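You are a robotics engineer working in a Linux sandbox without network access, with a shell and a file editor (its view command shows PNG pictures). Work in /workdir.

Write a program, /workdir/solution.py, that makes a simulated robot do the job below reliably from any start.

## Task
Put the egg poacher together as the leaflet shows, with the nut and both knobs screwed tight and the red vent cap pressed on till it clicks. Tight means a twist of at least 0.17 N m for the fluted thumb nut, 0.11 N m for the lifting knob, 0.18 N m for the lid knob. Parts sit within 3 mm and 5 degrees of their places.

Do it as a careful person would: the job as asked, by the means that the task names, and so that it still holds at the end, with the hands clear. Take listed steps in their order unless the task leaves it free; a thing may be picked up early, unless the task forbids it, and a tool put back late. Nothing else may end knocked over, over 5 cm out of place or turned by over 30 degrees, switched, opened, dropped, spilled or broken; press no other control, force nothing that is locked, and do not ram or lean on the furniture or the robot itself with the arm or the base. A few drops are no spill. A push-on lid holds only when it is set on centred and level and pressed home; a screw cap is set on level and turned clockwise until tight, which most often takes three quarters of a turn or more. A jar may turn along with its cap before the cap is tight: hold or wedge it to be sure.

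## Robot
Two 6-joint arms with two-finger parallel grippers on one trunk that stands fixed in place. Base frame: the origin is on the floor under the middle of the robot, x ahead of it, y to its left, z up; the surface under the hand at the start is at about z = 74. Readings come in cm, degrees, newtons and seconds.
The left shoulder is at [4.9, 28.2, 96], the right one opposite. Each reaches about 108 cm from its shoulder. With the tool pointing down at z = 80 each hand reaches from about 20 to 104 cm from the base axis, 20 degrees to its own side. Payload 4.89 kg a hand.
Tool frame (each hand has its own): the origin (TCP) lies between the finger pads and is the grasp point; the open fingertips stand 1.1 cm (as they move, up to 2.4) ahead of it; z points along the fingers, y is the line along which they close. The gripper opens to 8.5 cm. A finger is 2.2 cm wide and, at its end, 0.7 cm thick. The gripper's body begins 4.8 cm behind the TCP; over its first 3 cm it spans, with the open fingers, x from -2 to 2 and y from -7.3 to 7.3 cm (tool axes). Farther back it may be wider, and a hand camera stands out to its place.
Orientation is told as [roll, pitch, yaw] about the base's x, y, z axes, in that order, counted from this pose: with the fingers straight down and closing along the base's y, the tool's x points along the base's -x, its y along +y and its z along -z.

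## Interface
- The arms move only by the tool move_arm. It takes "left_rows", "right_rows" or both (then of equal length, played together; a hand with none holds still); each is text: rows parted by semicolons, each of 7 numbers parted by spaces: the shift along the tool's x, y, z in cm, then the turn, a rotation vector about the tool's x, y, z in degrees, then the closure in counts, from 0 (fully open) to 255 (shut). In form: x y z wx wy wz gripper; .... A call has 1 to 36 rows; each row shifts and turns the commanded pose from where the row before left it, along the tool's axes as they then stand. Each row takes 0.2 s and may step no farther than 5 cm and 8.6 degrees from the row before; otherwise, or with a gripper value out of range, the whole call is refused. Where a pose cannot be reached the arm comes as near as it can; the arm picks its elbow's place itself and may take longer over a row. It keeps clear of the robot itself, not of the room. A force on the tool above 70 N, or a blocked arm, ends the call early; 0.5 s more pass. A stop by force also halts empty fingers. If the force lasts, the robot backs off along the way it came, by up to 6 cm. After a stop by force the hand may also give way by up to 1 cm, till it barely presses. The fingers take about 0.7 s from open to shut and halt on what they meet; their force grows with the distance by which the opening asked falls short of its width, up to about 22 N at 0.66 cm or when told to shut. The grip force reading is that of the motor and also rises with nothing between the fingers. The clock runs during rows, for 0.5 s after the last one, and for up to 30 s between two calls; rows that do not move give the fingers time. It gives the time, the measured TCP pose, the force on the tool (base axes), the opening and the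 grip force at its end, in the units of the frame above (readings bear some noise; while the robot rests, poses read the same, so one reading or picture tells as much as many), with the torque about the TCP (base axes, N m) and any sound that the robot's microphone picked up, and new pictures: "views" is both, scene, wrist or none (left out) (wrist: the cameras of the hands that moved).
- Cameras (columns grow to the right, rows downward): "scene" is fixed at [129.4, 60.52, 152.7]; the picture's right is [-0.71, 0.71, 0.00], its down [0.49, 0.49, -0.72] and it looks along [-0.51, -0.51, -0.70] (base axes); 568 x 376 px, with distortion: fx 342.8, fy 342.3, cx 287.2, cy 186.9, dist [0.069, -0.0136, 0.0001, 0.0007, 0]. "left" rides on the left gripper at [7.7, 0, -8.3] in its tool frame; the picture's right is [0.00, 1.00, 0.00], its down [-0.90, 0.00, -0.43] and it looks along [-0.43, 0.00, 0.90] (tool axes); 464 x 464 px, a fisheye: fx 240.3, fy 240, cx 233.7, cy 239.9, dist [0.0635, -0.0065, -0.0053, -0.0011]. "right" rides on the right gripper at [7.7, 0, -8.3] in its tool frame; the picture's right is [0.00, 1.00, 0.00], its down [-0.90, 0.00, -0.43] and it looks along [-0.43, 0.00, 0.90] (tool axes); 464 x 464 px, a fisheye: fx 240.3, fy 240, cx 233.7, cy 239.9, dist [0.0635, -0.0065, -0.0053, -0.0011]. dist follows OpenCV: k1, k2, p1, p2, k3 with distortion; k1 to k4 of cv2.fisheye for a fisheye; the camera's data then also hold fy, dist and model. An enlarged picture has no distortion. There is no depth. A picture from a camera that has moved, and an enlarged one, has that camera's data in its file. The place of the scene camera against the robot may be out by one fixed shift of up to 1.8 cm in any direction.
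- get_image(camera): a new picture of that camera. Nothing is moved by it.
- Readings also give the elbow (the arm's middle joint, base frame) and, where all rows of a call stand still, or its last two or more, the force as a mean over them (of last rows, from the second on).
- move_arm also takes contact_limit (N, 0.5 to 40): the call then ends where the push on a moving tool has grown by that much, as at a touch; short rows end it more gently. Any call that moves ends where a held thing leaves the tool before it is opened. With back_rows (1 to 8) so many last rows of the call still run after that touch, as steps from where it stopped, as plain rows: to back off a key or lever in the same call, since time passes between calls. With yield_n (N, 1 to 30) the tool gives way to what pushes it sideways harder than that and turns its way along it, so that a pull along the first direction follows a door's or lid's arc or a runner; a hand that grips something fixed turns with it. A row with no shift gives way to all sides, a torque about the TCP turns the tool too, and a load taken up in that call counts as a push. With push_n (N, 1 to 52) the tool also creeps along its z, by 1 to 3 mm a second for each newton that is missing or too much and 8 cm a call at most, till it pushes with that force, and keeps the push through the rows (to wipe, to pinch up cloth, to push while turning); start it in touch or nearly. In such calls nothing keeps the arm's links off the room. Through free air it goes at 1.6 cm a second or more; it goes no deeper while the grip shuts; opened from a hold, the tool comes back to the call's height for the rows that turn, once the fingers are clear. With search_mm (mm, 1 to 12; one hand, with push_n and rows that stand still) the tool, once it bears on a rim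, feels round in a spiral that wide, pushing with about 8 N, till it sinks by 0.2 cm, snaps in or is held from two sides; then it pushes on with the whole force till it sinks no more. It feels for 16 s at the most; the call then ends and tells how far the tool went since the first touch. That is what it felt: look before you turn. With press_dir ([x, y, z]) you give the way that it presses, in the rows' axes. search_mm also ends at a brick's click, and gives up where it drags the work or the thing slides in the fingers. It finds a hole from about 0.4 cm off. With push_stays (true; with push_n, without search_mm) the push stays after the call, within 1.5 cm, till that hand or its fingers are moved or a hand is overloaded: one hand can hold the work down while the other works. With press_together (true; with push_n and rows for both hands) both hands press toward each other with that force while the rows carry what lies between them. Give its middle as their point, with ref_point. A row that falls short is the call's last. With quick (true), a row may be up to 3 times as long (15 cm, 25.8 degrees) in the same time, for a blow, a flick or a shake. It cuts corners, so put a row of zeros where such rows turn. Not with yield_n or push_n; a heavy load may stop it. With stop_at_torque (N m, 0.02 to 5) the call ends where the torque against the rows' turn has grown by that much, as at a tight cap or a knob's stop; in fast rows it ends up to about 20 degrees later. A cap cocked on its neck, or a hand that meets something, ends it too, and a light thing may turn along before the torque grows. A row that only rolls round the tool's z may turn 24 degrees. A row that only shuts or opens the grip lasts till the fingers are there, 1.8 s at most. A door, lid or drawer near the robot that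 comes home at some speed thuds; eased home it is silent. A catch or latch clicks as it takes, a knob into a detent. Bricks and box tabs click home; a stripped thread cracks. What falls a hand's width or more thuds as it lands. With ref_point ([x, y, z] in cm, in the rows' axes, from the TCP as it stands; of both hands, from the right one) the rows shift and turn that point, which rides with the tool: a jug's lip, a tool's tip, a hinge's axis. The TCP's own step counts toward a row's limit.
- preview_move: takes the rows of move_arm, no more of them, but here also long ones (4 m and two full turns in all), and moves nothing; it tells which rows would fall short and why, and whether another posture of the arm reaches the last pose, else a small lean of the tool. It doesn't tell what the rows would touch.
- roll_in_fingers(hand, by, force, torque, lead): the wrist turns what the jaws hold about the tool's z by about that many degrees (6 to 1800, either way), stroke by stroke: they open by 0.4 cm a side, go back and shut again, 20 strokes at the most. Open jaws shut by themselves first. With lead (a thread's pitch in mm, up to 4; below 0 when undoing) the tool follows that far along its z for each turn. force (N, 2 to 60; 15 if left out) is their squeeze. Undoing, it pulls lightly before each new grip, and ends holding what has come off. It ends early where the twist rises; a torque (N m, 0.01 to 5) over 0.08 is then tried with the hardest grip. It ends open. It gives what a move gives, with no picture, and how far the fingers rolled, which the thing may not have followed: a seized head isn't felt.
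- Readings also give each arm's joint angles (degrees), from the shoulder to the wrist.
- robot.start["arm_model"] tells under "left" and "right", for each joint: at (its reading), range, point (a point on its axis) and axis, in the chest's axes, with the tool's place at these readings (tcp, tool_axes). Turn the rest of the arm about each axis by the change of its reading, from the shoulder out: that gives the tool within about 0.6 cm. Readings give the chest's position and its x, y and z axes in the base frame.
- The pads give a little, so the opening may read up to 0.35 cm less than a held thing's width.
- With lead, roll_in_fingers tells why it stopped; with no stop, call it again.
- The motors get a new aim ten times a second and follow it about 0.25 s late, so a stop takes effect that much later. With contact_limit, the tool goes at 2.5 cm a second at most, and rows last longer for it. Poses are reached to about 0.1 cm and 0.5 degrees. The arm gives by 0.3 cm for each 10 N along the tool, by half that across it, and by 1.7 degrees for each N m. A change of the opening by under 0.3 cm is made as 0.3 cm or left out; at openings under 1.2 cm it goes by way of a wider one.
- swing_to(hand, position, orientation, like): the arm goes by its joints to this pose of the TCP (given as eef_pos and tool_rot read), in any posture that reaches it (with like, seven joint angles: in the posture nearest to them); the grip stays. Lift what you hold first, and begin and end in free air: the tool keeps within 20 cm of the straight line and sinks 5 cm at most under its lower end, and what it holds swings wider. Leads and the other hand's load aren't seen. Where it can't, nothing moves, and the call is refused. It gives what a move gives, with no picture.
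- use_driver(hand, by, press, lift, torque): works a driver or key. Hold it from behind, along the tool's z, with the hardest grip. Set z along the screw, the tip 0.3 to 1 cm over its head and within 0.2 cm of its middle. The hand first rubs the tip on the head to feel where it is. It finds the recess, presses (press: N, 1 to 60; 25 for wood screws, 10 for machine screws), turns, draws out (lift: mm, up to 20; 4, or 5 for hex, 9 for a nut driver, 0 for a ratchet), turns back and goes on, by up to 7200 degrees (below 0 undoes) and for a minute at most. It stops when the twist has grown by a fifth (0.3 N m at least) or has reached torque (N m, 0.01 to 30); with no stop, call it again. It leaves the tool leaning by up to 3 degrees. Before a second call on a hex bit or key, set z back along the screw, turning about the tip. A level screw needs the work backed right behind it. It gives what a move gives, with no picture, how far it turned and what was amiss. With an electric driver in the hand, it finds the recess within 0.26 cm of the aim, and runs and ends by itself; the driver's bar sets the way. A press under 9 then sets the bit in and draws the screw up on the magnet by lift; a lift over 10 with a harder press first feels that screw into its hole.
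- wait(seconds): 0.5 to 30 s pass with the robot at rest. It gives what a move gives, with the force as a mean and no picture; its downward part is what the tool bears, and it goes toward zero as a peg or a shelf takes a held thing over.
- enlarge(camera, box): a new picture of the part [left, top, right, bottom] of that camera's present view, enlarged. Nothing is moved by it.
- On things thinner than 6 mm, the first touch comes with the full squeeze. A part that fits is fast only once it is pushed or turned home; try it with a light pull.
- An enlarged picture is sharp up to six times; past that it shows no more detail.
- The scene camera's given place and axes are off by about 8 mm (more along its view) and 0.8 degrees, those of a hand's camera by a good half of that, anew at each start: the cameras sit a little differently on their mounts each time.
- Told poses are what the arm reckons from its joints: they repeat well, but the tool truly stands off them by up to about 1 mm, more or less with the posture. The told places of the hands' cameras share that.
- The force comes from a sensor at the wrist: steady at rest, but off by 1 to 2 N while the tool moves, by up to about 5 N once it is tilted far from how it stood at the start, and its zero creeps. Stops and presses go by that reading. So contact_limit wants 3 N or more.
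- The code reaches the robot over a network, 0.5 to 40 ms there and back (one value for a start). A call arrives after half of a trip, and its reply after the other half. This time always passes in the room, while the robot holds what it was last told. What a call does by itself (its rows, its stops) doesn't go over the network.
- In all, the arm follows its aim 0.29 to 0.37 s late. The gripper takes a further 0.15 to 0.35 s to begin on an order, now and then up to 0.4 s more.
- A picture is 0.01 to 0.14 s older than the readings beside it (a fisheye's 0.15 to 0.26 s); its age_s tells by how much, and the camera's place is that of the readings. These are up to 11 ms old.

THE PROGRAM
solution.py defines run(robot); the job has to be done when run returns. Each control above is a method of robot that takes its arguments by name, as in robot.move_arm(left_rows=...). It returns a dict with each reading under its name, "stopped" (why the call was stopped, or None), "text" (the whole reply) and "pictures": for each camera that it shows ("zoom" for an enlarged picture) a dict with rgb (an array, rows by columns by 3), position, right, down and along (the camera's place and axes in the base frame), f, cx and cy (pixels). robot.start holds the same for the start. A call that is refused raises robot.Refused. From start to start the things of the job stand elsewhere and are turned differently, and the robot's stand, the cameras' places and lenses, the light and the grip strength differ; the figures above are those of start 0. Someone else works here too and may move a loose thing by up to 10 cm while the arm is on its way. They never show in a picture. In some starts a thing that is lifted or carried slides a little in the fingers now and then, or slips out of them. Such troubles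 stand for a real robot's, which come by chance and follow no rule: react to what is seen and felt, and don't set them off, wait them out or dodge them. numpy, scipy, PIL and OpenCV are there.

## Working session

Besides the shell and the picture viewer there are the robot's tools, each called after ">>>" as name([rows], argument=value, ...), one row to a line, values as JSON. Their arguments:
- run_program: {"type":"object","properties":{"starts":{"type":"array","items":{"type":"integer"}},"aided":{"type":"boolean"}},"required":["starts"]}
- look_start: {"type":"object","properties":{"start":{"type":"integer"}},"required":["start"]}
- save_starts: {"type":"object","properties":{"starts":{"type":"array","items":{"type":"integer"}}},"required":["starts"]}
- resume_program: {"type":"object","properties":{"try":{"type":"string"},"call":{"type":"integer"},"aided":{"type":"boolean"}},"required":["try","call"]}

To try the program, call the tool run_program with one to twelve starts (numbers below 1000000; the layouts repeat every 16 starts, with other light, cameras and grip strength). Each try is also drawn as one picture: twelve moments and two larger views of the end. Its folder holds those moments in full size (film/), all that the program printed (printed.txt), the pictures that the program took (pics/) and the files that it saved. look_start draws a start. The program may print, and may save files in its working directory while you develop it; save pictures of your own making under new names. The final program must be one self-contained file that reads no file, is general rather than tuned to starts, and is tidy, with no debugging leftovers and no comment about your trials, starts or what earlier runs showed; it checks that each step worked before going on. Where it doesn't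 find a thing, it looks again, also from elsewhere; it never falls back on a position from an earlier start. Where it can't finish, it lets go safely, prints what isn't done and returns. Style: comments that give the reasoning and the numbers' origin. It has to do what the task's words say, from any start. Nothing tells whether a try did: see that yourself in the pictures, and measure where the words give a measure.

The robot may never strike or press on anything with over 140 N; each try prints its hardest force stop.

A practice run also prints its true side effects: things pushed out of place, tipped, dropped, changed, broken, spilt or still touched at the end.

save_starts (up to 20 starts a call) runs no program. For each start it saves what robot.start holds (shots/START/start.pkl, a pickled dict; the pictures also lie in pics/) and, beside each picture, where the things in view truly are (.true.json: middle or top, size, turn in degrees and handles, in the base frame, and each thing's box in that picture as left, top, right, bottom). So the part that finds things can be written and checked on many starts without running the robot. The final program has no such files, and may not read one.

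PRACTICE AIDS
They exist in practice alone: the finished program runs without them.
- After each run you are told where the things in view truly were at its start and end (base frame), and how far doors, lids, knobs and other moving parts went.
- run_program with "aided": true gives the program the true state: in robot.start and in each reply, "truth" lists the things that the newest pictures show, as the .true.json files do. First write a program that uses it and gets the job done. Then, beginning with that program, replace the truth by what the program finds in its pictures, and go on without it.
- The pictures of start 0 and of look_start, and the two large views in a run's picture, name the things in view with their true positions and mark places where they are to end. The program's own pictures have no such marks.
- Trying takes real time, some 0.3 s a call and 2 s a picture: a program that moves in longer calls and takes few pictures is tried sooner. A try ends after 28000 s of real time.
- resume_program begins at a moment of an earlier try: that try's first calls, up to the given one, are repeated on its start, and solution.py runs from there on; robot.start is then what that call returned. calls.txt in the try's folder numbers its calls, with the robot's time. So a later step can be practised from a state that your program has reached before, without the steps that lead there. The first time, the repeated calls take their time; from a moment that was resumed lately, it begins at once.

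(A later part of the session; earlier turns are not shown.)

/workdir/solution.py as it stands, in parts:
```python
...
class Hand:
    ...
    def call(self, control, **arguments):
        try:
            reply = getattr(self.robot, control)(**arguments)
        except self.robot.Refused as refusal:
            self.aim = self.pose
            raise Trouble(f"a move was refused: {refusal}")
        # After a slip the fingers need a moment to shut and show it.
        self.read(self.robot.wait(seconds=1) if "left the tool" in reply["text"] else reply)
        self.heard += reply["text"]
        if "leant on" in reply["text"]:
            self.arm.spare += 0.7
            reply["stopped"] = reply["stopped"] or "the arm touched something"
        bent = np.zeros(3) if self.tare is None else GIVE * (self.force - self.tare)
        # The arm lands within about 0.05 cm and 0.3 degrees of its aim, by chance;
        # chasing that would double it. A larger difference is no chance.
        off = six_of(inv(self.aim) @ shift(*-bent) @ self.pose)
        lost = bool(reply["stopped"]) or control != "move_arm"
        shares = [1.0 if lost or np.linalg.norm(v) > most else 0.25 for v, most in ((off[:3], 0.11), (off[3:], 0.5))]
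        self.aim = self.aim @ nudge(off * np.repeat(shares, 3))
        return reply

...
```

>>> run_program(starts=[128,129,130,131,132,133,134,135,136,137,138,139])

```text
start 128: the program ran to its end; ended at 1545 s after 789 calls; force stops 0; side effects: none; picture: runs/066_start128/film.png
truly, at the start (base frame, cm): poacher pan middle [79.6, 0.1, 77.5], turned 95.0 degrees; pan handle middle [99.6, 29.5, 74.8], turned 104.0 degrees; three-armed trivet middle [54.4, 38.7, 76.9], turned -8.0 degrees; cup plate middle [54.9, -39.3, 74.9], turned -82.0 degrees; poaching cup middle [63.6, -4.1, 76.4], turned -2.0 degrees; poaching cup middle [82.0, 24.0, 76.4], turned -59.0 degrees; poaching cup middle [75.7, 37.6, 76.4], turned 1.0 degrees; poaching cup middle [91.2, 49.1, 76.4], turned -158.0 degrees; poacher lid middle [97.4, -27.1, 77.4], turned -101.0 degrees; finger guard middle [68.6, -19.4, 74.6], turned -118.0 degrees; fluted thumb nut middle [73.6, 17.3, 75.2], turned 156.0 degrees; lifting knob middle [100.4, 10.5, 75.2], turned -27.0 degrees; lid knob middle [81.4, -26.5, 75.5], turned -168.0 degrees; vent cap middle [71.9, 24.3, 74.8], turned 58.0 degrees; leaflet middle [49.1, -1.0, 87.3], turned 90.0 degrees
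truly, at the end (base frame, cm): poacher pan middle [79.7, 0.1, 77.5], turned 94.0 degrees; pan handle middle [78.3, 16.1, 79.4], turned 95.0 degrees; three-armed trivet middle [80.7, -0.8, 77.4], turned -24.0 degrees; cup plate middle [79.9, -2.6, 78.6], turned -85.0 degrees; poaching cup middle [83.9, -5.9, 77.8], turned -40.0 degrees; poaching cup middle [76.6, -6.5, 77.8], turned -131.0 degrees; poaching cup middle [83.3, 1.3, 77.8], turned 51.0 degrees; poaching cup middle [75.9, 0.7, 77.8], turned 140.0 degrees; poacher lid middle [80.0, -2.6, 83.7], turned 93.0 degrees; finger guard middle [80.0, -2.6, 85.8], turned -114.0 degrees; fluted thumb nut middle [78.8, 10.9, 81.4], turned 147.0 degrees; lifting knob middle [79.9, -2.6, 80.8], turned -49.0 degrees; lid knob middle [80.0, -2.6, 87.9], turned -153.0 degrees; vent cap middle [86.0, -2.3, 84.2], turned 48.0 degrees
Trying again, since the handle has slid in the fingers.
The egg poacher is put together.

start 129: the program ran to its end; ended at 1142 s after 584 calls; force stops 0; side effects: none; picture: runs/066_start129/film.png
truly, at the start (base frame, cm): poacher pan middle [69.0, 2.8, 77.5], turned 90.0 degrees; pan handle middle [82.5, 28.3, 74.8], turned -26.0 degrees; three-armed trivet middle [40.6, 35.6, 76.9], turned 91.0 degrees; cup plate middle [53.3, -34.4, 74.9], turned -77.0 degrees; poaching cup middle [66.1, 19.5, 76.4], turned -180.0 degrees; poaching cup middle [63.5, 32.4, 76.4], turned -81.0 degrees; poaching cup middle [71.1, 48.9, 76.4], turned -65.0 degrees; poaching cup middle [52.1, 52.3, 76.4], turned 41.0 degrees; poacher lid middle [83.3, -25.4, 77.4], turned -49.0 degrees; finger guard middle [59.7, -16.2, 74.6], turned 89.0 degrees; fluted thumb nut middle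 [88.3, 13.0, 75.2], turned 138.0 degrees; lifting knob middle [82.5, 40.1, 75.2], turned -172.0 degrees; lid knob middle [71.1, -45.3, 75.5], turned -76.0 degrees; vent cap middle [72.3, 37.1, 74.8], turned 174.0 degrees; leaflet middle [40.4, 2.5, 87.3], turned 92.0 degrees
truly, at the end (base frame, cm): poacher pan middle [69.0, 2.9, 77.5], turned 90.0 degrees; pan handle middle [69.2, 18.9, 79.4], turned 89.0 degrees; three-armed trivet middle [66.9, 0.0, 77.4], turned 90.0 degrees; cup plate middle [69.0, 0.0, 78.6], turned -91.0 degrees; poaching cup middle [65.3, 3.7, 77.8], turned 135.0 degrees; poaching cup middle [65.3, -3.6, 77.8], turned -136.0 degrees; poaching cup middle [72.7, 3.6, 77.8], turned 45.0 degrees; poaching cup middle [72.7, -3.7, 77.8], turned -46.0 degrees; poacher lid middle [68.9, 0.0, 83.7], turned 88.0 degrees; finger guard middle [69.0, 0.1, 85.8], turned 87.0 degrees; fluted thumb nut middle [69.1, 13.7, 81.4], turned 140.0 degrees; lifting knob middle [68.9, 0.0, 80.8], turned 176.0 degrees; lid knob middle [68.9, 0.0, 87.9], turned -38.0 degrees; vent cap middle [74.9, -0.2, 84.2], turned 141.0 degrees
The egg poacher is put together.

start 130: the program ran to its end; ended at 1628 s after 862 calls; force stops 0; side effects: none; picture: runs/066_start130/film.png
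truly, at the start (base frame, cm): poacher pan middle [84.0, -7.2, 77.5], turned 90.0 degrees; pan handle middle [93.3, 18.4, 74.8], turned 81.0 degrees; three-armed trivet middle [59.8, 34.4, 76.9], turned 36.0 degrees; cup plate middle [59.8, -49.6, 74.9], turned 2.0 degrees; poaching cup middle [71.8, 3.7, 76.4], turned 169.0 degrees; poaching cup middle [107.1, 12.6, 76.4], turned 153.0 degrees; poaching cup middle [80.5, 23.6, 76.4], turned -163.0 degrees; poaching cup middle [85.8, 45.6, 76.4], turned 56.0 degrees; poacher lid middle [94.7, -38.0, 77.4], turned -104.0 degrees; finger guard middle [71.8, -30.0, 74.6], turned 153.0 degrees; fluted thumb nut middle [79.7, 12.6, 75.2], turned -29.0 degrees; lifting knob middle [68.6, 15.5, 75.2], turned -127.0 degrees; lid knob middle [78.4, -42.4, 75.5], turned 12.0 degrees; vent cap middle [97.0, -7.1, 74.8], turned 41.0 degrees; leaflet middle [54.8, -3.1, 87.3], turned 91.0 degrees
truly, at the end (base frame, cm): poacher pan middle [84.0, -7.1, 77.5], turned 90.0 degrees; pan handle middle [84.0, 8.9, 79.4], turned 90.0 degrees; three-armed trivet middle [85.0, -8.1, 77.4], turned -30.0 degrees; cup plate middle [84.0, -9.9, 78.6], turned 0.0 degrees; poaching cup middle [87.7, -13.6, 77.8], turned -45.0 degrees; poaching cup middle [80.3, -13.5, 77.8], turned -135.0 degrees; poaching cup middle [80.3, -6.2, 77.8], turned 135.0 degrees; poaching cup middle [87.7, -6.2, 77.8], turned 45.0 degrees; poacher lid middle [84.2, -9.9, 83.7], turned 90.0 degrees; finger guard middle [84.2, -9.9, 85.8], turned 172.0 degrees; fluted thumb nut middle [84.1, 3.7, 81.4], turned -39.0 degrees; lifting knob middle [84.0, -9.9, 80.8], turned -87.0 degrees; lid knob middle [84.2, -9.9, 87.9], turned 26.0 degrees; vent cap middle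 [90.2, -10.0, 84.2], turned 83.0 degrees
Trying again, since the cup has slipped out of the fingers.
Trying again, since the cup has slipped out of the fingers.
Trying again, since the lid knob is not where it was.
Trying again, since the vent cap does not go in.
The egg poacher is put together.

start 131: the program ran to its end; ended at 1220 s after 635 calls; force stops 0; side effects: none; picture: runs/066_start131/film.png
truly, at the start (base frame, cm): poacher pan middle [74.0, -2.2, 77.5], turned 90.0 degrees; pan handle middle [74.6, 22.1, 74.8], turned -96.0 degrees; three-armed trivet middle [49.5, 37.1, 76.9], turned 50.0 degrees; cup plate middle [48.9, -39.0, 74.9], turned 92.0 degrees; poaching cup middle [61.2, 9.0, 76.4], turned 149.0 degrees; poaching cup middle [82.0, 23.2, 76.4], turned -179.0 degrees; poaching cup middle [99.5, 22.3, 76.4], turned -179.0 degrees; poaching cup middle [62.8, 20.3, 76.4], turned -166.0 degrees; poacher lid middle [85.1, -31.3, 77.4], turned -9.0 degrees; finger guard middle [66.3, -23.9, 74.6], turned 58.0 degrees; fluted thumb nut middle [81.5, 16.1, 75.2], turned -133.0 degrees; lifting knob middle [87.3, 7.2, 75.2], turned 140.0 degrees; lid knob middle [80.6, -49.0, 75.5], turned 111.0 degrees; vent cap middle [91.7, 8.3, 74.8], turned -4.0 degrees; leaflet middle [44.1, -1.0, 87.3], turned 90.0 degrees
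truly, at the end (base frame, cm): poacher pan middle [74.0, -2.2, 77.5], turned 90.0 degrees; pan handle middle [74.0, 13.8, 79.4], turned 90.0 degrees; three-armed trivet middle [74.9, -3.3, 77.4], turned -30.0 degrees; cup plate middle [73.9, -5.0, 78.6], turned 90.0 degrees; poaching cup middle [77.6, -1.4, 77.8], turned 43.0 degrees; poaching cup middle [70.4, -1.3, 77.8], turned 134.0 degrees; poaching cup middle [77.6, -8.8, 77.8], turned -45.0 degrees; poaching cup middle [70.2, -8.7, 77.8], turned -134.0 degrees; poacher lid middle [74.1, -5.1, 83.7], turned 91.0 degrees; finger guard middle [74.1, -5.1, 85.8], turned 75.0 degrees; fluted thumb nut middle [74.0, 8.6, 81.4], turned -88.0 degrees; lifting knob middle [73.9, -5.1, 80.8], turned -175.0 degrees; lid knob middle [74.1, -5.1, 87.9], turned 150.0 degrees; vent cap middle [80.1, -5.0, 84.2], turned -3.0 degrees
The egg poacher is put together.

start 132: the program ran to its end; ended at 1381 s after 700 calls; force stops 0; side effects: none; picture: runs/066_start132/film.png
truly, at the start (base frame, cm): poacher pan middle [69.0, 7.8, 77.5], turned 90.0 degrees; pan handle middle [80.1, 32.7, 74.8], turned 71.0 degrees; three-armed trivet middle [44.6, 50.2, 76.9], turned 155.0 degrees; cup plate middle [42.7, -29.6, 74.9], turned -124.0 degrees; poaching cup middle [58.8, 26.3, 76.4], turned 134.0 degrees; poaching cup middle [69.1, 25.6, 76.4], turned 92.0 degrees; poaching cup middle [60.8, 41.1, 76.4], turned -98.0 degrees; poaching cup middle [74.4, 49.0, 76.4], turned 25.0 degrees; poacher lid middle [72.5, -19.5, 77.4], turned -30.0 degrees; finger guard middle [62.7, -10.5, 74.6], turned 63.0 degrees; fluted thumb nut middle [88.2, 9.7, 75.2], turned 10.0 degrees; lifting knob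 middle [66.6, 54.1, 75.2], turned 76.0 degrees; lid knob middle [69.6, -37.5, 75.5], turned -137.0 degrees; vent cap middle [88.5, 0.3, 74.8], turned -129.0 degrees; leaflet middle [40.8, 7.3, 87.3], turned 90.0 degrees
truly, at the end (base frame, cm): poacher pan middle [69.0, 7.9, 77.5], turned 90.0 degrees; pan handle middle [69.1, 24.0, 79.4], turned 90.0 degrees; three-armed trivet middle [67.0, 5.2, 77.4], turned 90.0 degrees; cup plate middle [69.0, 5.2, 78.6], turned -91.0 degrees; poaching cup middle [72.7, 8.9, 77.8], turned 43.0 degrees; poaching cup middle [65.2, 1.5, 77.8], turned -136.0 degrees; poaching cup middle [65.4, 8.9, 77.8], turned 135.0 degrees; poaching cup middle [72.7, 1.5, 77.8], turned -46.0 degrees; poacher lid middle [69.1, 5.2, 83.7], turned 90.0 degrees; finger guard middle [69.1, 5.2, 85.8], turned 78.0 degrees; fluted thumb nut middle [69.1, 18.7, 81.4], turned 4.0 degrees; lifting knob middle [69.0, 5.2, 80.8], turned 62.0 degrees; lid knob middle [69.1, 5.2, 87.9], turned -96.0 degrees; vent cap middle [75.1, 5.2, 84.2], turned -130.0 degrees
Trying again, since the cup is not where it was.
Trying again, since the cup has slid in the fingers.
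Trying again, since the lid has slipped out of the fingers.
The egg poacher is put together.

start 133: the program ran to its end; ended at 1344 s after 677 calls; force stops 0; side effects: none; picture: runs/066_start133/film.png
truly, at the start (base frame, cm): poacher pan middle [79.0, 2.8, 77.5], turned 90.0 degrees; pan handle middle [90.4, 13.4, 74.8], turned 95.0 degrees; three-armed trivet middle [52.8, 40.3, 76.9], turned 168.0 degrees; cup plate middle [52.8, -33.7, 74.9], turned 90.0 degrees; poaching cup middle [66.4, 18.2, 76.4], turned 168.0 degrees; poaching cup middle [81.8, 21.8, 76.4], turned 8.0 degrees; poaching cup middle [79.6, 49.9, 76.4], turned -145.0 degrees; poaching cup middle [100.4, 29.3, 76.4], turned 51.0 degrees; poacher lid middle [86.5, -25.7, 77.4], turned -30.0 degrees; finger guard middle [64.4, -15.2, 74.6], turned 85.0 degrees; fluted thumb nut middle [101.1, 44.1, 75.2], turned -48.0 degrees; lifting knob middle [84.1, 33.9, 75.2], turned -161.0 degrees; lid knob middle [78.0, -47.1, 75.5], turned 80.0 degrees; vent cap middle [64.7, 4.2, 74.8], turned -38.0 degrees; leaflet middle [49.1, 4.0, 87.3], turned 90.0 degrees
truly, at the end (base frame, cm): poacher pan middle [79.0, 2.8, 77.5], turned 90.0 degrees; pan handle middle [79.0, 18.9, 79.4], turned 90.0 degrees; three-armed trivet middle [76.9, -0.1, 77.4], turned 90.0 degrees; cup plate middle [78.9, 0.0, 78.6], turned 89.0 degrees; poaching cup middle [82.7, -3.7, 77.8], turned -46.0 degrees; poaching cup middle [82.6, 3.5, 77.8], turned 44.0 degrees; poaching cup middle [75.2, 3.7, 77.8], turned 134.0 degrees; poaching cup middle [75.2, -3.6, 77.8], turned -136.0 degrees; poacher lid middle [79.1, 0.0, 83.7], turned 91.0 degrees; finger guard middle [79.1, 0.0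, 85.8], turned 84.0 degrees; fluted thumb nut middle [79.0, 13.6, 81.4], turned -37.0 degrees; lifting knob middle [78.9, -0.1, 80.8], turned -117.0 degrees; lid knob middle [79.1, 0.0, 87.9], turned 120.0 degrees; vent cap middle [85.1, 0.0, 84.2], turned -8.0 degrees
Trying again, since the cup is not where it was.
The egg poacher is put together.

start 134: the program ran to its end; ended at 1286 s after 646 calls; force stops 0; side effects: none; picture: runs/066_start134/film.png
truly, at the start (base frame, cm): poacher pan middle [76.2, -7.1, 77.5], turned 94.0 degrees; pan handle middle [78.9, 17.1, 74.8], turned -77.0 degrees; three-armed trivet middle [60.2, 42.8, 76.9], turned -159.0 degrees; cup plate middle [55.1, -43.0, 74.9], turned 122.0 degrees; poaching cup middle [62.0, 4.0, 76.4], turned 160.0 degrees; poaching cup middle [93.0, 23.8, 76.4], turned 44.0 degrees; poaching cup middle [64.2, 18.7, 76.4], turned -134.0 degrees; poaching cup middle [90.4, 45.8, 76.4], turned 178.0 degrees; poacher lid middle [84.6, -33.2, 77.4], turned 1.0 degrees; finger guard middle [60.6, -13.1, 74.6], turned 92.0 degrees; fluted thumb nut middle [55.5, 22.1, 75.2], turned -32.0 degrees; lifting knob middle [84.6, 37.9, 75.2], turned -179.0 degrees; lid knob middle [78.6, -49.9, 75.5], turned 25.0 degrees; vent cap middle [98.9, -6.4, 74.8], turned -90.0 degrees; leaflet middle [46.0, -5.9, 87.3], turned 90.0 degrees
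truly, at the end (base frame, cm): poacher pan middle [76.3, -7.2, 77.5], turned 95.0 degrees; pan handle middle [74.8, 8.8, 79.4], turned 95.0 degrees; three-armed trivet middle [77.5, -11.6, 77.4], turned -145.0 degrees; cup plate middle [76.3, -9.9, 78.6], turned -175.0 degrees; poaching cup middle [79.7, -6.0, 77.8], turned 47.0 degrees; poaching cup middle [80.4, -13.3, 77.8], turned -40.0 degrees; poaching cup middle [72.9, -13.8, 77.8], turned -129.0 degrees; poaching cup middle [72.4, -6.5, 77.8], turned 140.0 degrees; poacher lid middle [76.4, -10.0, 83.7], turned 94.0 degrees; finger guard middle [76.4, -10.1, 85.8], turned 102.0 degrees; fluted thumb nut middle [75.3, 3.6, 81.4], turned -48.0 degrees; lifting knob middle [76.3, -9.9, 80.8], turned 173.0 degrees; lid knob middle [76.4, -10.0, 87.9], turned 63.0 degrees; vent cap middle [82.4, -9.7, 84.2], turned -92.0 degrees; churn paddle middle [60.0, 79.0, 75.5], turned 115.0 degrees
The egg poacher is put together.

start 135: the program ran to its end; ended at 2024 s after 910 calls; force stops 0; side effects: none; picture: runs/066_start135/film.png
truly, at the start (base frame, cm): poacher pan middle [84.0, 12.8, 77.5], turned 90.0 degrees; pan handle middle [76.4, 35.7, 74.8], turned -166.0 degrees; three-armed trivet middle [62.5, 53.5, 76.9], turned -92.0 degrees; cup plate middle [64.0, -23.4, 74.9], turned -42.0 degrees; poaching cup middle [71.2, 24.4, 76.4], turned 152.0 degrees; poaching cup middle [99.7, 17.1, 76.4], turned 155.0 degrees; poaching cup middle [84.0, 48.7, 76.4], turned 113.0 degrees; poaching cup middle [109.4, 29.8, 76.4], turned 145.0 degrees; poacher lid middle [94.3, -17.3, 77.4], turned -165.0 degrees; finger guard middle [69.1, 4.0, 74.6], turned 15.0 degrees; fluted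 thumb nut middle [84.0, 58.8, 75.2], turned 10.0 degrees; lifting knob middle [107.4, 47.9, 75.2], turned 41.0 degrees; lid knob middle [94.9, -34.4, 75.5], turned 152.0 degrees; vent cap middle [81.1, 27.9, 74.8], turned -109.0 degrees; leaflet middle [54.1, 14.0, 87.3], turned 90.0 degrees
truly, at the end (base frame, cm): poacher pan middle [84.0, 12.8, 77.5], turned 90.0 degrees; pan handle middle [84.0, 28.9, 79.4], turned 90.0 degrees; three-armed trivet middle [85.0, 8.2, 77.4], turned -149.0 degrees; cup plate middle [84.0, 9.9, 78.6], turned 1.0 degrees; poaching cup middle [80.4, 13.4, 77.8], turned 136.0 degrees; poaching cup middle [80.3, 6.3, 77.8], turned -135.0 degrees; poaching cup middle [87.6, 13.7, 77.8], turned 47.0 degrees; poaching cup middle [87.7, 6.3, 77.8], turned -44.0 degrees; poacher lid middle [84.1, 10.0, 83.7], turned 90.0 degrees; finger guard middle [84.0, 10.0, 85.8], turned 14.0 degrees; fluted thumb nut middle [84.0, 23.6, 81.4], turned -24.0 degrees; lifting knob middle [83.9, 9.9, 80.8], turned 7.0 degrees; lid knob middle [84.1, 10.0, 87.9], turned 165.0 degrees; vent cap middle [90.1, 10.0, 84.2], turned -125.0 degrees
Trying again, since the trivet has slipped out of the fingers.
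Trying again, since the plate is not where it was.
Trying again, since the plate has slid in the fingers.
Trying again, since the cup has slipped out of the fingers.
The egg poacher is put together.

start 136: the program ran to its end; ended at 1187 s after 619 calls; force stops 0; side effects: none; picture: runs/066_start136/film.png
truly, at the start (base frame, cm): poacher pan middle [56.3, 18.0, 77.5], turned 87.0 degrees; pan handle middle [62.9, 57.8, 74.8], turned -4.0 degrees; three-armed trivet middle [39.4, 55.8, 76.9], turned -156.0 degrees; cup plate middle [40.4, -17.1, 74.9], turned -113.0 degrees; poaching cup middle [65.3, 36.8, 76.4], turned 77.0 degrees; poaching cup middle [63.9, 48.0, 76.4], turned 130.0 degrees; poaching cup middle [87.5, 22.9, 76.4], turned 175.0 degrees; poaching cup middle [72.3, 68.9, 76.4], turned 103.0 degrees; poacher lid middle [73.2, -8.7, 77.4], turned -165.0 degrees; finger guard middle [49.4, -1.1, 74.6], turned 88.0 degrees; fluted thumb nut middle [77.4, 41.0, 75.2], turned -164.0 degrees; lifting knob middle [49.4, 36.3, 75.2], turned -72.0 degrees; lid knob middle [61.5, -25.2, 75.5], turned 74.0 degrees; vent cap middle [74.6, 12.3, 74.8], turned 149.0 degrees; leaflet middle [30.9, 20.8, 87.3], turned 90.0 degrees
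truly, at the end (base frame, cm): poacher pan middle [56.2, 18.1, 77.5], turned 86.0 degrees; pan handle middle [57.4, 34.1, 79.4], turned 86.0 degrees; three-armed trivet middle [54.0, 15.4, 77.4], turned 87.0 degrees; cup plate middle [56.1, 15.3, 78.6], turned -94.0 degrees; poaching cup middle [59.5, 11.4, 77.8], turned -49.0 degrees; poaching cup middle [52.3, 11.9, 77.8], turned -139.0 degrees; poaching cup middle [52.6, 19.2, 77.8], turned 130.0 degrees; poaching cup middle [59.9, 18.6, 77.8], turned 42.0 degrees; poacher lid middle [56.2, 15.2, 83.7], turned 86.0 degrees; finger guard middle [56.2, 15.2, 85.8], turned 100.0 degrees; fluted thumb nut middle [56.9, 28.8, 81.4], turned -164.0 degrees; lifting knob middle [56.0, 15.3, 80.8], turned -47.0 degrees; lid knob middle [56.2, 15.2, 87.9], turned 109.0 degrees; vent cap middle [62.2, 14.8, 84.2], turned 160.0 degrees
The egg poacher is put together.

start 137: the program ran to its end; ended at 1851 s after 888 calls; force stops 0; side effects: none; picture: runs/066_start137/film.png
truly, at the start (base frame, cm): poacher pan middle [84.0, 12.8, 77.5], turned 90.0 degrees; pan handle middle [102.1, 22.1, 74.8], turned 60.0 degrees; three-armed trivet middle [58.1, 54.6, 76.9], turned -28.0 degrees; cup plate middle [57.0, -20.8, 74.9], turned -90.0 degrees; poaching cup middle [70.3, 26.2, 76.4], turned 165.0 degrees; poaching cup middle [85.4, 31.1, 76.4], turned -93.0 degrees; poaching cup middle [98.2, 43.9, 76.4], turned 61.0 degrees; poaching cup middle [76.1, 63.3, 76.4], turned 126.0 degrees; poacher lid middle [86.8, -15.7, 77.4], turned -25.0 degrees; finger guard middle [68.8, 3.6, 74.6], turned -117.0 degrees; fluted thumb nut middle [80.3, 41.1, 75.2], turned -125.0 degrees; lifting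 knob middle [97.7, 55.9, 75.2], turned 124.0 degrees; lid knob middle [77.7, -36.7, 75.5], turned -59.0 degrees; vent cap middle [101.1, 7.0, 74.8], turned -66.0 degrees; leaflet middle [54.1, 14.0, 87.3], turned 90.0 degrees
truly, at the end (base frame, cm): poacher pan middle [84.1, 12.8, 77.5], turned 90.0 degrees; pan handle middle [84.1, 28.9, 79.4], turned 90.0 degrees; three-armed trivet middle [85.1, 11.7, 77.4], turned -29.0 degrees; cup plate middle [84.1, 10.0, 78.6], turned -90.0 degrees; poaching cup middle [80.4, 13.7, 77.8], turned 135.0 degrees; poaching cup middle [80.5, 6.4, 77.8], turned -135.0 degrees; poaching cup middle [87.9, 6.4, 77.8], turned -43.0 degrees; poaching cup middle [87.8, 13.6, 77.8], turned 46.0 degrees; poacher lid middle [84.1, 9.9, 83.7], turned 87.0 degrees; finger guard middle [84.1, 10.0, 85.8], turned -101.0 degrees; fluted thumb nut middle [84.0, 23.6, 81.4], turned -116.0 degrees; lifting knob middle [84.1, 10.0, 80.8], turned 125.0 degrees; lid knob middle [84.1, 9.9, 87.9], turned -136.0 degrees; vent cap middle [90.1, 9.6, 84.2], turned -108.0 degrees
Trying again, since the handle has slid in the fingers.
Trying again, since the handle has slid in the fingers.
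Trying again, since the handle has slid in the fingers.
Trying again, since the handle is not where it was.
The egg poacher is put together.

start 138: the program ran to its end; ended at 1420 s after 703 calls; force stops 0; side effects: none; picture: runs/066_start138/film.png
truly, at the start (base frame, cm): poacher pan middle [75.4, 2.2, 77.5], turned 86.0 degrees; pan handle middle [82.3, 28.0, 74.8], turned 88.0 degrees; three-armed trivet middle [55.5, 49.5, 76.9], turned 25.0 degrees; cup plate middle [57.8, -33.0, 74.9], turned 88.0 degrees; poaching cup middle [61.5, 11.4, 76.4], turned 165.0 degrees; poaching cup middle [101.4, 21.4, 76.4], turned 67.0 degrees; poaching cup middle [47.0, 33.3, 76.4], turned -28.0 degrees; poaching cup middle [62.8, 31.5, 76.4], turned 92.0 degrees; poacher lid middle [88.4, -25.2, 77.4], turned 167.0 degrees; finger guard middle [95.6, 0.1, 74.6], turned -89.0 degrees; fluted thumb nut middle [74.3, 32.6, 75.2], turned 108.0 degrees; lifting knob middle [91.5, 18.6, 75.2], turned 132.0 degrees; lid knob middle [70.8, -34.2, 75.5], turned 93.0 degrees; vent cap middle [74.8, 23.3, 74.8], turned -15.0 degrees; leaflet middle [44.1, 4.0, 87.3], turned 90.0 degrees
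truly, at the end (base frame, cm): poacher pan middle [72.3, -2.7, 77.5], turned 87.0 degrees; pan handle middle [73.1, 13.3, 79.4], turned 87.0 degrees; three-armed trivet middle [73.1, -3.9, 77.4], turned -34.0 degrees; cup plate middle [72.0, -5.6, 78.6], turned 85.0 degrees; poaching cup middle [68.7, -1.6, 77.8], turned 130.0 degrees; poaching cup middle [68.0, -8.9, 77.8], turned -139.0 degrees; poaching cup middle [75.4, -9.5, 77.8], turned -50.0 degrees; poaching cup middle [76.0, -2.2, 77.8], turned 40.0 degrees; poacher lid middle [72.0, -5.6, 83.7], turned 87.0 degrees; finger guard middle [72.0, -5.5, 85.8], turned -92.0 degrees; fluted thumb nut middle [72.9, 8.1, 81.4], turned 95.0 degrees; lifting knob middle [72.0, -5.6, 80.8], turned -180.0 degrees; lid knob middle [72.0, -5.6, 87.9], turned 118.0 degrees; vent cap middle [78.0, -5.9, 84.2], turned -79.0 degrees
The egg poacher is put together.

start 139: the program ran to its end; ended at 1401 s after 714 calls; force stops 0; side effects: none; picture: runs/066_start139/film.png
truly, at the start (base frame, cm): poacher pan middle [78.6, -6.8, 77.5], turned -5.0 degrees; pan handle middle [79.4, 20.8, 74.8], turned 9.0 degrees; three-armed trivet middle [47.8, 28.3, 76.9], turned 89.0 degrees; cup plate middle [47.7, -39.6, 74.9], turned -14.0 degrees; poaching cup middle [58.1, 2.0, 76.4], turned 171.0 degrees; poaching cup middle [60.1, 13.3, 76.4], turned -179.0 degrees; poaching cup middle [87.1, 12.4, 76.4], turned 173.0 degrees; poaching cup middle [62.3, 41.9, 76.4], turned -96.0 degrees; poacher lid middle [79.5, -34.4, 77.4], turned -18.0 degrees; finger guard middle [60.7, -23.3, 74.6], turned 72.0 degrees; fluted thumb nut middle [71.5, 8.4, 75.2], turned -37.0 degrees; lifting knob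 middle [66.3, 32.6, 75.2], turned -143.0 degrees; lid knob middle [73.6, -52.8, 75.5], turned -146.0 degrees; vent cap middle [60.1, -15.4, 74.8], turned -73.0 degrees; leaflet middle [40.6, -5.3, 87.3], turned 91.0 degrees
truly, at the end (base frame, cm): poacher pan middle [78.7, -6.8, 77.5], turned -5.0 degrees; pan handle middle [94.6, -8.3, 79.4], turned -6.0 degrees; three-armed trivet middle [73.9, -7.3, 77.4], turned 113.0 degrees; cup plate middle [75.7, -6.5, 78.6], turned -7.0 degrees; poaching cup middle [79.8, -3.4, 77.8], turned 38.0 degrees; poaching cup middle [79.0, -10.6, 77.8], turned -51.0 degrees; poaching cup middle [72.5, -2.4, 77.8], turned 130.0 degrees; poaching cup middle [71.6, -9.7, 77.8], turned -142.0 degrees; poacher lid middle [75.9, -6.7, 83.7], turned -5.0 degrees; finger guard middle [75.9, -6.7, 85.8], turned 82.0 degrees; fluted thumb nut middle [89.4, -7.8, 81.4], turned -102.0 degrees; lifting knob middle [75.7, -6.5, 80.8], turned -127.0 degrees; lid knob middle [75.9, -6.7, 87.9], turned -121.0 degrees; vent cap middle [75.3, -12.7, 84.2], turned -124.0 degrees
Trying again, since the plate has slipped out of the fingers.
Trying again, since the cup has slipped out of the fingers.
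The egg poacher is put together.
```

```bash
cd /workdir; cat dev/stats.py; ls runs/066_start138 | grep -v "^state_\|^ov_"; python3 dev/stats.py 066 | cut -c1-250
```

```text
import re,glob,sys,collections
pats=sys.argv[1:] or ['025','026']
low=collections.defaultdict(list);ratio=collections.defaultdict(list);insp=collections.defaultdict(list);adj=collections.Counter()
for f in sorted(g for p in pats for g in glob.glob(f'/workdir/runs/{p}*/log.txt')):
    ins=False
    for l in open(f):
        if l.startswith('see seize'): s0=float(l.split()[-1])
        if l.startswith('see insert'): ins=True
        if l.startswith('LOWERED') and ins:
            m=re.match(r'LOWERED (.*) left (\S+)',l);low[m[1]].append(float(m[2]));ins=False
        if l.startswith('see see_hold'):
            m=re.match(r'see see_hold (.*?) \(',l);ratio[m[1]].append(float(l.split()[-1])/max(s0,.01))
        if l.startswith('INSPECT'):
            m=re.match(r'INSPECT (.*?) \[(.*?)\]',l);k=m[1];v=list(map(float,m[2].split()));insp[k].append((v[0]**2+v[1]**2)**.5)
        if l.startswith('ADJUST'): adj[k]+=1
for k,v in low.items(): print('LOW',k,' '.join(f'{x:.2f}' for x in v))
for k,v in ratio.items(): print('RATIO',k,len(v),' '.join(f'{x:.2f}' for x in sorted(v)[:14]))
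for k,v in insp.items(): print('INSP',k,len(v),'adj',adj[k],' '.join(f'{x:.2f}' for x in sorted(v)[::-1][:14]))
calls.txt
film
film.png
log.txt
pics
printed.txt
solution.py
LOW handle 1.23 2.26 2.34 -0.09 0.02 2.38 2.25 2.44 2.42 -0.00 -0.01 -0.01 -0.01 0.00 0.01 1.40 0.02 2.39 -0.01 0.00 0.07
LOW nut 0.51 0.59 0.55 0.66 0.55 0.59 0.62 0.67 0.56 0.60 0.61 0.59
LOW trivet 0.15 0.08 0.12 0.14 0.18 0.15 0.08 0.13 0.22 0.09 0.17 0.04
LOW plate 0.01 0.03 0.06 0.04 0.04 0.03 0.02 0.01 2.46 0.02 0.03 0.08 0.03
LOW lifting knob 0.69 0.71 0.71 0.75 0.72 0.81 0.73 0.72 0.74 0.74 0.80 0.76
LOW cup 0.04 0.07 0.07 0.07 0.07 0.05 0.07 0.05 0.07 0.07 0.09 0.09 0.05 0.05 0.06 0.08 0.03 0.09 0.06 0.07 0.02 0.07 0.08 0.12 0.07 0.09 0.08 0.08 0.08 0.06 0.10 0.05 0.07 0.05 0.11 0.02 -0.00 0.07 0.07 0.04 0.06 0.05 0.06 0.03 0.04 0.08 0.00 0.05
LOW lid 0.02 -0.03 -0.08 0.59 -0.00 0.07 -0.06 -0.02 -0.00 -0.03 -0.01 0.03 -0.05
LOW finger guard 0.07 0.09 0.01 0.04 0.04 0.07 0.11 0.10 0.04 1.80 0.06 0.09 0.09
LOW lid knob 0.58 0.60 0.59 0.56 0.54 0.68 0.58 0.57 0.57 0.66 0.60 0.60
LOW vent cap 0.10 0.17 0.59 0.65 0.79 0.66 0.81 0.67 0.62 0.78 0.13 0.63 0.11 0.68 0.11 0.14 0.09 0.16 0.09 0.12 0.10 0.61 0.59 0.15
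INSP handle 12 adj 0 0.27 0.24 0.22 0.22 0.16 0.13 0.09 0.09 0.06 0.05 0.04 0.04
INSP nut 12 adj 0 0.10 0.08 0.06 0.06 0.06 0.05 0.04 0.04 0.04 0.04 0.03 0.03
INSP trivet 17 adj 5 0.28 0.25 0.21 0.18 0.17 0.14 0.13 0.13 0.08 0.07 0.07 0.06 0.06 0.05
INSP plate 12 adj 0 0.16 0.12 0.11 0.11 0.08 0.08 0.06 0.04 0.04 0.02 0.02 0.01
INSP lifting knob 30 adj 13 0.12 0.11 0.10 0.10 0.10 0.10 0.09 0.09 0.09 0.09 0.09 0.09 0.09 0.09
INSP cup 56 adj 1 0.25 0.18 0.15 0.15 0.14 0.11 0.11 0.10 0.10 0.09 0.09 0.09 0.09 0.08
INSP lid 12 adj 0 0.17 0.15 0.14 0.11 0.10 0.09 0.08 0.07 0.05 0.04 0.03 0.03
INSP finger guard 12 adj 0 0.12 0.11 0.11 0.09 0.09 0.08 0.07 0.06 0.06 0.06 0.04 0.01
INSP lid knob 21 adj 9 0.10 0.09 0.08 0.08 0.07 0.07 0.06 0.05 0.04 0.04 0.04 0.04 0.02 0.02
INSP vent cap 24 adj 0 0.16 0.13 0.12 0.12 0.11 0.11 0.10 0.08 0.08 0.07 0.07 0.07 0.06 0.05
```

View /workdir/runs/066_start138/film.png

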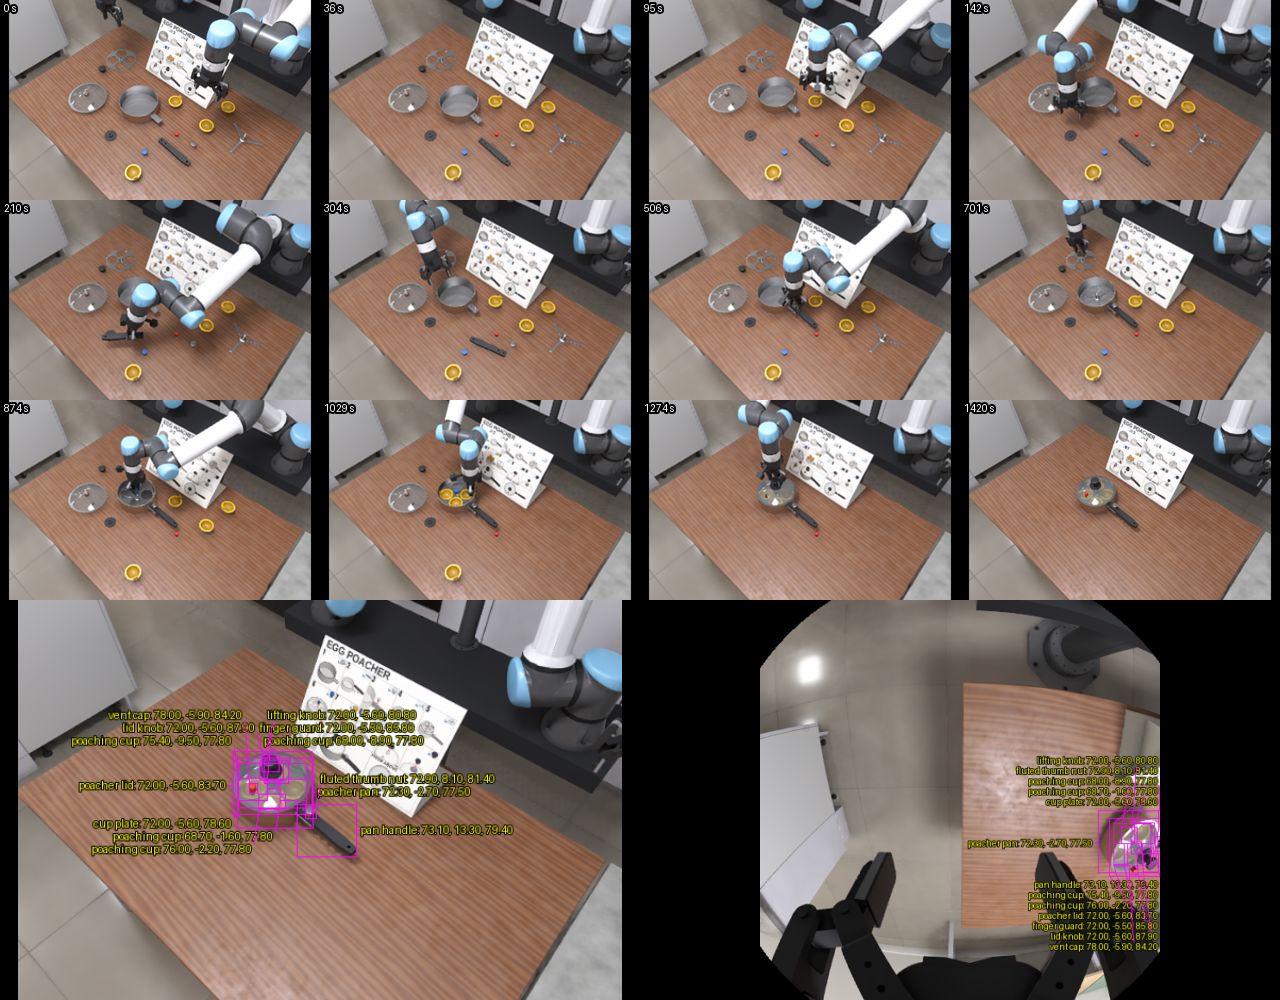

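```bash
cd /workdir && cp solution.py dev_066.py && awk '/^STEP 12 vent cap/{f=1} f' runs/066_start130/log.txt | grep -v "enlarge\|get_image" | sed 's/move_arm//' | cut -c1-190 | head -90
```

```text
STEP 12 vent cap call 743 t 1423.9
TAKE vent cap (71.82 4.79 74.00 y59.2 t0.0) right lean 6 cost 0.2 width 1.8 fits True
  #744 t1429.1 14  r p[71.27 4.54 81.88] r[0.0 -5.8 29.1] F[0.0 0.2 0.2] T[-0.02 -0.02 0.02] op3.43 
see seize vent cap (71.79 4.87 74.00 y59.2 t0.0) moved [0.05 0.07 0.00 0.00 0.00 0.00] share 0.99
    ev (71.79 4.87 74.00 y59.2 t0.0) 159 0.99
  #746 t1430.5 3  r p[71.33 4.61 80.9] r[0.0 -5.8 29.1] F[0.0 0.2 -0.1] T[-0.02 0.0 0.03] op3.43 
  #747 t1432.8 8 {'contact_limit': 6.0} r p[71.67 4.86 76.9] r[0.2 -6.2 29.1] F[-0.1 0.3 0.0] T[-0.04 -0.02 0.01] op3.43 
  #748 t1434.8 5  r p[71.67 4.86 76.92] r[0.2 -6.2 29.1] F[0.4 0.6 0.5] T[-0.07 0.04 0.02] op1.78 
see seize vent cap (71.66 4.95 74.00 y59.2 t0.0) moved [-0.00 0.15 0.00 0.00 0.00 0.00] share 0.96
  #750 t1437.0 7  r p[71.25 4.56 81.85] r[0.2 -6.2 29.1] F[0.0 0.6 -0.7] T[-0.08 -0.02 -0.01] op1.78 
hold vs grip [-0.08 -0.08 0.03 -0.19 -0.20 0.10] bias [0.02 -0.02 -0.02 -0.15 -0.27 -0.00] share 0.96 (13s)
  #751 t1442.0 21  r p[89.88 -10.0 90.24] r[0.3 -6.2 14.4] F[-0.2 1.3 -0.3] T[-0.19 -0.03 0.0] op1.78 
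slid 0.01 hold vs grip [-0.08 -0.09 0.03 -0.19 -0.28 0.10] (1s)
see insert lid (83.97 -9.84 80.30 y-0.3 t0.0) moved [0.04 0.01 0.00 0.00 0.00 0.17] share 0.82
    ev (83.97 -9.84 80.30 y-0.3 t0.0) 1103 0.84
  #755 t1444.3 6 {'contact_limit': 6.0} r p[89.97 -9.97 87.7] r[0.3 -6.2 14.4] F[-0.2 0.7 0.0] T[-0.1 -0.02 0.01] op1.78 
  #756 t1445.3 2  r p[89.97 -9.98 87.68] r[0.3 -6.2 14.4] F[-0.3 0.6 -0.5] T[-0.1 -0.05 0.01] op1.78 
  #757 t1448.3 21 {'contact_limit': 4.0} r p[89.93 -9.99 86.83] r[0.3 -6.2 14.4] F[-0.2 0.7 -0.7] T[-0.09 -0.04 0.01] op1.78 stopped in row 12 (right hand): the force on the tool changed by 
LOWERED vent cap left 0.59 push -0.2 (11s)
  #758 t1450.4 7  r p[89.92 -9.99 90.23] r[0.3 -6.2 14.4] F[-0.5 1.0 0.2] T[-0.13 -0.05 -0.01] op1.78 
  #759 t1451.7 3  r p[89.94 -9.98 90.23] r[0.0 -6.4 14.8] F[-0.7 1.0 -0.6] T[-0.14 -0.1 -0.01] op1.78 
slid 0.02 hold vs grip [-0.06 -0.10 0.04 -0.19 -0.24 0.11] (1s)
see insert lid (84.05 -9.83 80.30 y-0.2 t0.0) moved [0.08 0.01 0.00 0.00 0.00 0.18] share 0.82
    ev (84.05 -9.83 80.30 y-0.2 t0.0) 1060 0.83
  #763 t1454.0 6 {'contact_limit': 6.0} r p[90.05 -9.96 87.71] r[0.0 -6.4 14.8] F[0.0 0.6 -0.4] T[-0.09 0.0 0.01] op1.78 
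  #764 t1455.1 2  r p[90.04 -9.96 87.7] r[0.0 -6.4 14.8] F[0.1 0.8 -0.5] T[-0.12 0.0 0.0] op1.78 
  #765 t1457.9 21 {'contact_limit': 4.0} r p[90.02 -9.97 86.88] r[0.0 -6.4 14.8] F[-0.6 0.5 0.7] T[-0.07 0.05 0.02] op1.78 stopped in row 12 (right hand): the force on the tool changed by as
LOWERED vent cap left 0.65 push 1.2 (10s)
  #766 t1460.0 7  r p[90.02 -9.97 90.26] r[0.0 -6.4 14.8] F[0.3 0.6 -0.1] T[-0.08 0.05 0.01] op1.78 
  #767 t1461.3 3  r p[90.03 -9.98 90.25] r[0.4 -6.1 14.7] F[0.2 0.9 -0.5] T[-0.13 0.01 0.0] op1.78 
slid 0.02 hold vs grip [-0.09 -0.07 0.04 -0.19 -0.31 0.09] (0s)
see insert lid (84.11 -9.85 80.30 y-0.1 t0.0) moved [0.06 -0.02 0.00 0.00 0.00 0.04] share 0.81
    ev (84.11 -9.85 80.30 y-0.1 t0.0) 1062 0.83
  #771 t1463.6 6 {'contact_limit': 6.0} r p[90.3 -9.95 87.75] r[0.4 -6.1 14.7] F[-0.3 0.7 0.5] T[-0.1 -0.04 0.01] op1.78 
  #772 t1464.7 2  r p[90.28 -9.93 87.77] r[0.4 -6.1 14.8] F[-0.1 0.8 -0.2] T[-0.11 -0.01 0.0] op1.78 
  #773 t1467.6 21 {'contact_limit': 4.0} r p[90.28 -9.94 87.02] r[0.4 -6.1 14.8] F[0.3 0.4 0.0] T[-0.06 0.01 0.02] op1.78 stopped in row 12 (right hand): the force on the tool changed by as 
LOWERED vent cap left 0.79 push 0.2 (11s)
  #774 t1469.7 7  r p[90.26 -9.93 90.3] r[0.4 -6.1 14.7] F[-0.4 0.7 -0.5] T[-0.09 -0.06 0.0] op1.78 
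  #775 t1471.0 3  r p[90.04 -9.88 90.25] r[0.0 -6.4 14.8] F[-0.2 0.9 -0.2] T[-0.14 -0.02 0.01] op1.78 
slid 0.06 hold vs grip [-0.08 -0.04 0.08 -0.19 -0.37 0.08] (1s)
see insert lid (84.14 -9.85 80.30 y-0.1 t0.0) moved [0.03 -0.01 0.00 0.00 0.00 0.01] share 0.82
    ev (84.14 -9.85 80.30 y-0.1 t0.0) 1089 0.84
  #779 t1473.3 6 {'contact_limit': 6.0} r p[90.03 -9.98 87.71] r[0.0 -6.4 14.8] F[0.4 0.4 0.5] T[-0.06 0.06 0.02] op1.78 
  #780 t1474.4 2  r p[90.03 -9.97 87.71] r[0.0 -6.4 14.8] F[0.1 1.0 0.0] T[-0.15 0.03 0.0] op1.78 
  #781 t1477.3 21 {'contact_limit': 4.0} r p[89.99 -9.95 86.85] r[0.0 -6.4 14.8] F[-0.2 1.2 0.6] T[-0.16 -0.02 0.0] op1.78 stopped in row 12 (right hand): the force on the tool changed by as
LOWERED vent cap left 0.66 push 0.6 (10s)
  #782 t1479.4 7  r p[89.99 -9.97 90.24] r[0.0 -6.4 14.8] F[0.2 1.5 -0.5] T[-0.21 0.01 -0.02] op1.78 
  #783 t1480.7 3  r p[90.07 -9.87 90.23] r[0.0 -6.4 14.8] F[-0.7 0.6 -0.4] T[-0.1 -0.11 0.0] op1.78 
slid 0.05 hold vs grip [-0.10 -0.05 0.06 -0.19 -0.36 0.08] (1s)
see insert lid (84.14 -9.86 80.30 y-0.1 t0.0) moved [0.00 -0.01 0.00 0.00 0.00 0.01] share 0.82
    ev (84.14 -9.86 80.30 y-0.1 t0.0) 1085 0.84
  #787 t1482.8 5 {'contact_limit': 6.0} r p[90.18 -9.74 87.75] r[0.3 -6.8 14.8] F[0.0 0.8 -0.1] T[-0.12 -0.02 0.01] op1.78 
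  #788 t1483.9 2  r p[90.17 -9.74 87.74] r[0.3 -6.8 14.8] F[0.0 0.9 0.2] T[-0.13 -0.01 0.01] op1.78 
  #789 t1486.9 22 {'contact_limit': 4.0} r p[90.15 -9.76 87.02] r[0.3 -6.8 14.8] F[0.3 0.5 0.7] T[-0.06 0.02 0.02] op1.78 stopped in row 12 (right hand): the force on the tool changed by as 
LOWERED vent cap left 0.81 push 0.5 (11s)
  #790 t1489.0 7  r p[90.14 -9.77 90.28] r[0.3 -6.8 14.8] F[-0.5 0.8 -0.3] T[-0.11 -0.07 -0.01] op1.78 
  #791 t1490.3 3  r p[90.17 -9.93 90.27] r[0.4 -6.1 14.7] F[0.0 0.2 -0.5] T[-0.03 -0.01 0.01] op1.78 
slid 0.01 hold vs grip [-0.09 -0.09 0.03 -0.19 -0.26 0.10] (1s)
see insert lid (84.11 -9.83 80.30 y-0.2 t0.0) moved [-0.03 0.03 0.00 0.00 0.00 -0.08] share 0.83
    ev (84.11 -9.83 80.30 y-0.2 t0.0) 1136 0.85
  #795 t1492.3 5 {'contact_limit': 6.0} r p[90.1 -10.09 87.79] r[0.4 -6.1 14.7] F[-0.1 0.5 -0.3] T[-0.08 -0.01 0.01] op1.78 
  #796 t1493.4 2  r p[90.08 -10.08 87.8] r[0.4 -6.1 14.7] F[-0.1 0.5 0.0] T[-0.08 0.0 0.01] op1.78 
  #797 t1496.4 21 {'contact_limit': 4.0} r p[90.05 -10.07 86.92] r[0.4 -6.1 14.7] F[-0.9 0.5 0.4] T[-0.03 -0.05 0.01] op1.78 stopped in row 12 (right hand): the force on the tool changed by 
LOWERED vent cap left 0.67 push 0.4 (12s)
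  #798 t1498.5 7  r p[90.05 -10.11 90.22] r[0.4 -6.1 14.7] F[-0.2 1.0 0.0] T[-0.13 -0.03 0.0] op1.78 
TROUBLE in insert : the vent cap does not go in
STAND 1 takes, cost 1.2 (80.86 -25.30 74.00 y74.8 t0.0) (0s)
PUT vent cap (80.86 -25.30 74.00 y74.8 t0.0) right lean 6
  #799 t1503.2 19  r p[80.59 -25.84 81.97] r[0.1 -6.1 44.9] F[-0.4 1.0 0.2] T[-0.15 -0.04 0.02] op1.78 
slid 0.02 hold vs grip [-0.07 -0.09 0.04 -0.19 -0.17 0.10] (1s)
  #801 t1505.5 8 {'contact_limit': 6.0} r p[80.91 -25.41 78.45] r[0.1 -6.1 44.9] F[0.1 1.1 -0.1] T[-0.17 0.02 0.01] op1.78 
  #802 t1506.6 2  r p[80.9 -25.41 78.45] r[0.1 -6.1 44.9] F[0.0 1.0 -0.3] T[-0.14 -0.01 0.01] op1.78 
  #803 t1510.7 21 {'contact_limit': 4.0} r p[80.91 -25.44 76.93] r[0.1 -6.1 44.9] F[-0.4 0.4 0.8] T[-0.06 -0.07 0.01] op1.78 stopped in row 18 (right hand): the force on the tool changed by 
LOWERED vent cap left 0.02 push 1.1 (9s)
  #804 t1513.0 5  r p[80.91 -25.44 76.93] r[0.1 -6.1 44.9] F[-0.1 0.6 0.0] T[-0.09 -0.03 0.01] op3.43 
  #805 t1515.3 8  r p[80.53 -25.77 81.95] r[0.1 -6.1 44.9] F[0.6 0.3 -1.0] T[-0.04 0.08 0.02] op3.43 
FIND vent cap
  #806 t1518.2 11  r p[74.98 -26.6 95.54] r[0.0 0.1 12.6] F[-0.1 0.4 -0.8] T[-0.05 -0.02 0.01] op8.5 
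CLUES [ 80.5 -25.3  74.8]2.5:0.60 (0s)
hint (81.11 -25.21 73.72 y5.1 t0.5) 1.60 (1s)
EXAMINE (81.11 -25.21 73.72 y5.1 t0.5)
  #809 t1522.1 11  r p[75.71 -26.32 83.77] r[-0.3 -24.0 11.3] F[0.4 1.1 0.3] T[-0.14 0.06 -0.06] op8.5 
  #811 t1528.1 26  r p[84.71 -29.33 83.76] r[0.0 -23.9 131.1] F[-0.8 0.8 -0.2] T[-0.07 -0.09 0.02] op8.5 
  #813 t1536.1 36  r p[77.49 -21.05 83.79] r[-0.1 -23.9 -48.7] F[0.0 0.5 1.2] T[-0.03 0.03 -0.03] op8.5 
  #814 t1537.1 2  r p[77.45 -21.1 83.79] r[-0.1 -23.9 -48.7] F[-0.5 0.5 0.5] T[-0.05 -0.06 -0.01] op8.5 
    ev (81.00 -25.25 73.94 y1.8 t0.8) 633 1.00
    ev (80.99 -25.24 73.94 y-18.8 t0.3) 633 1.00
    ev (80.99 -25.23 75.51 y174.0 t179.6) 225 0.72
    ev (81.50 -25.81 74.74 y-48.1 t90.2) -81 0.55
    ev (80.43 -25.89 74.84 y47.0 t94.2) -429 0.34
```

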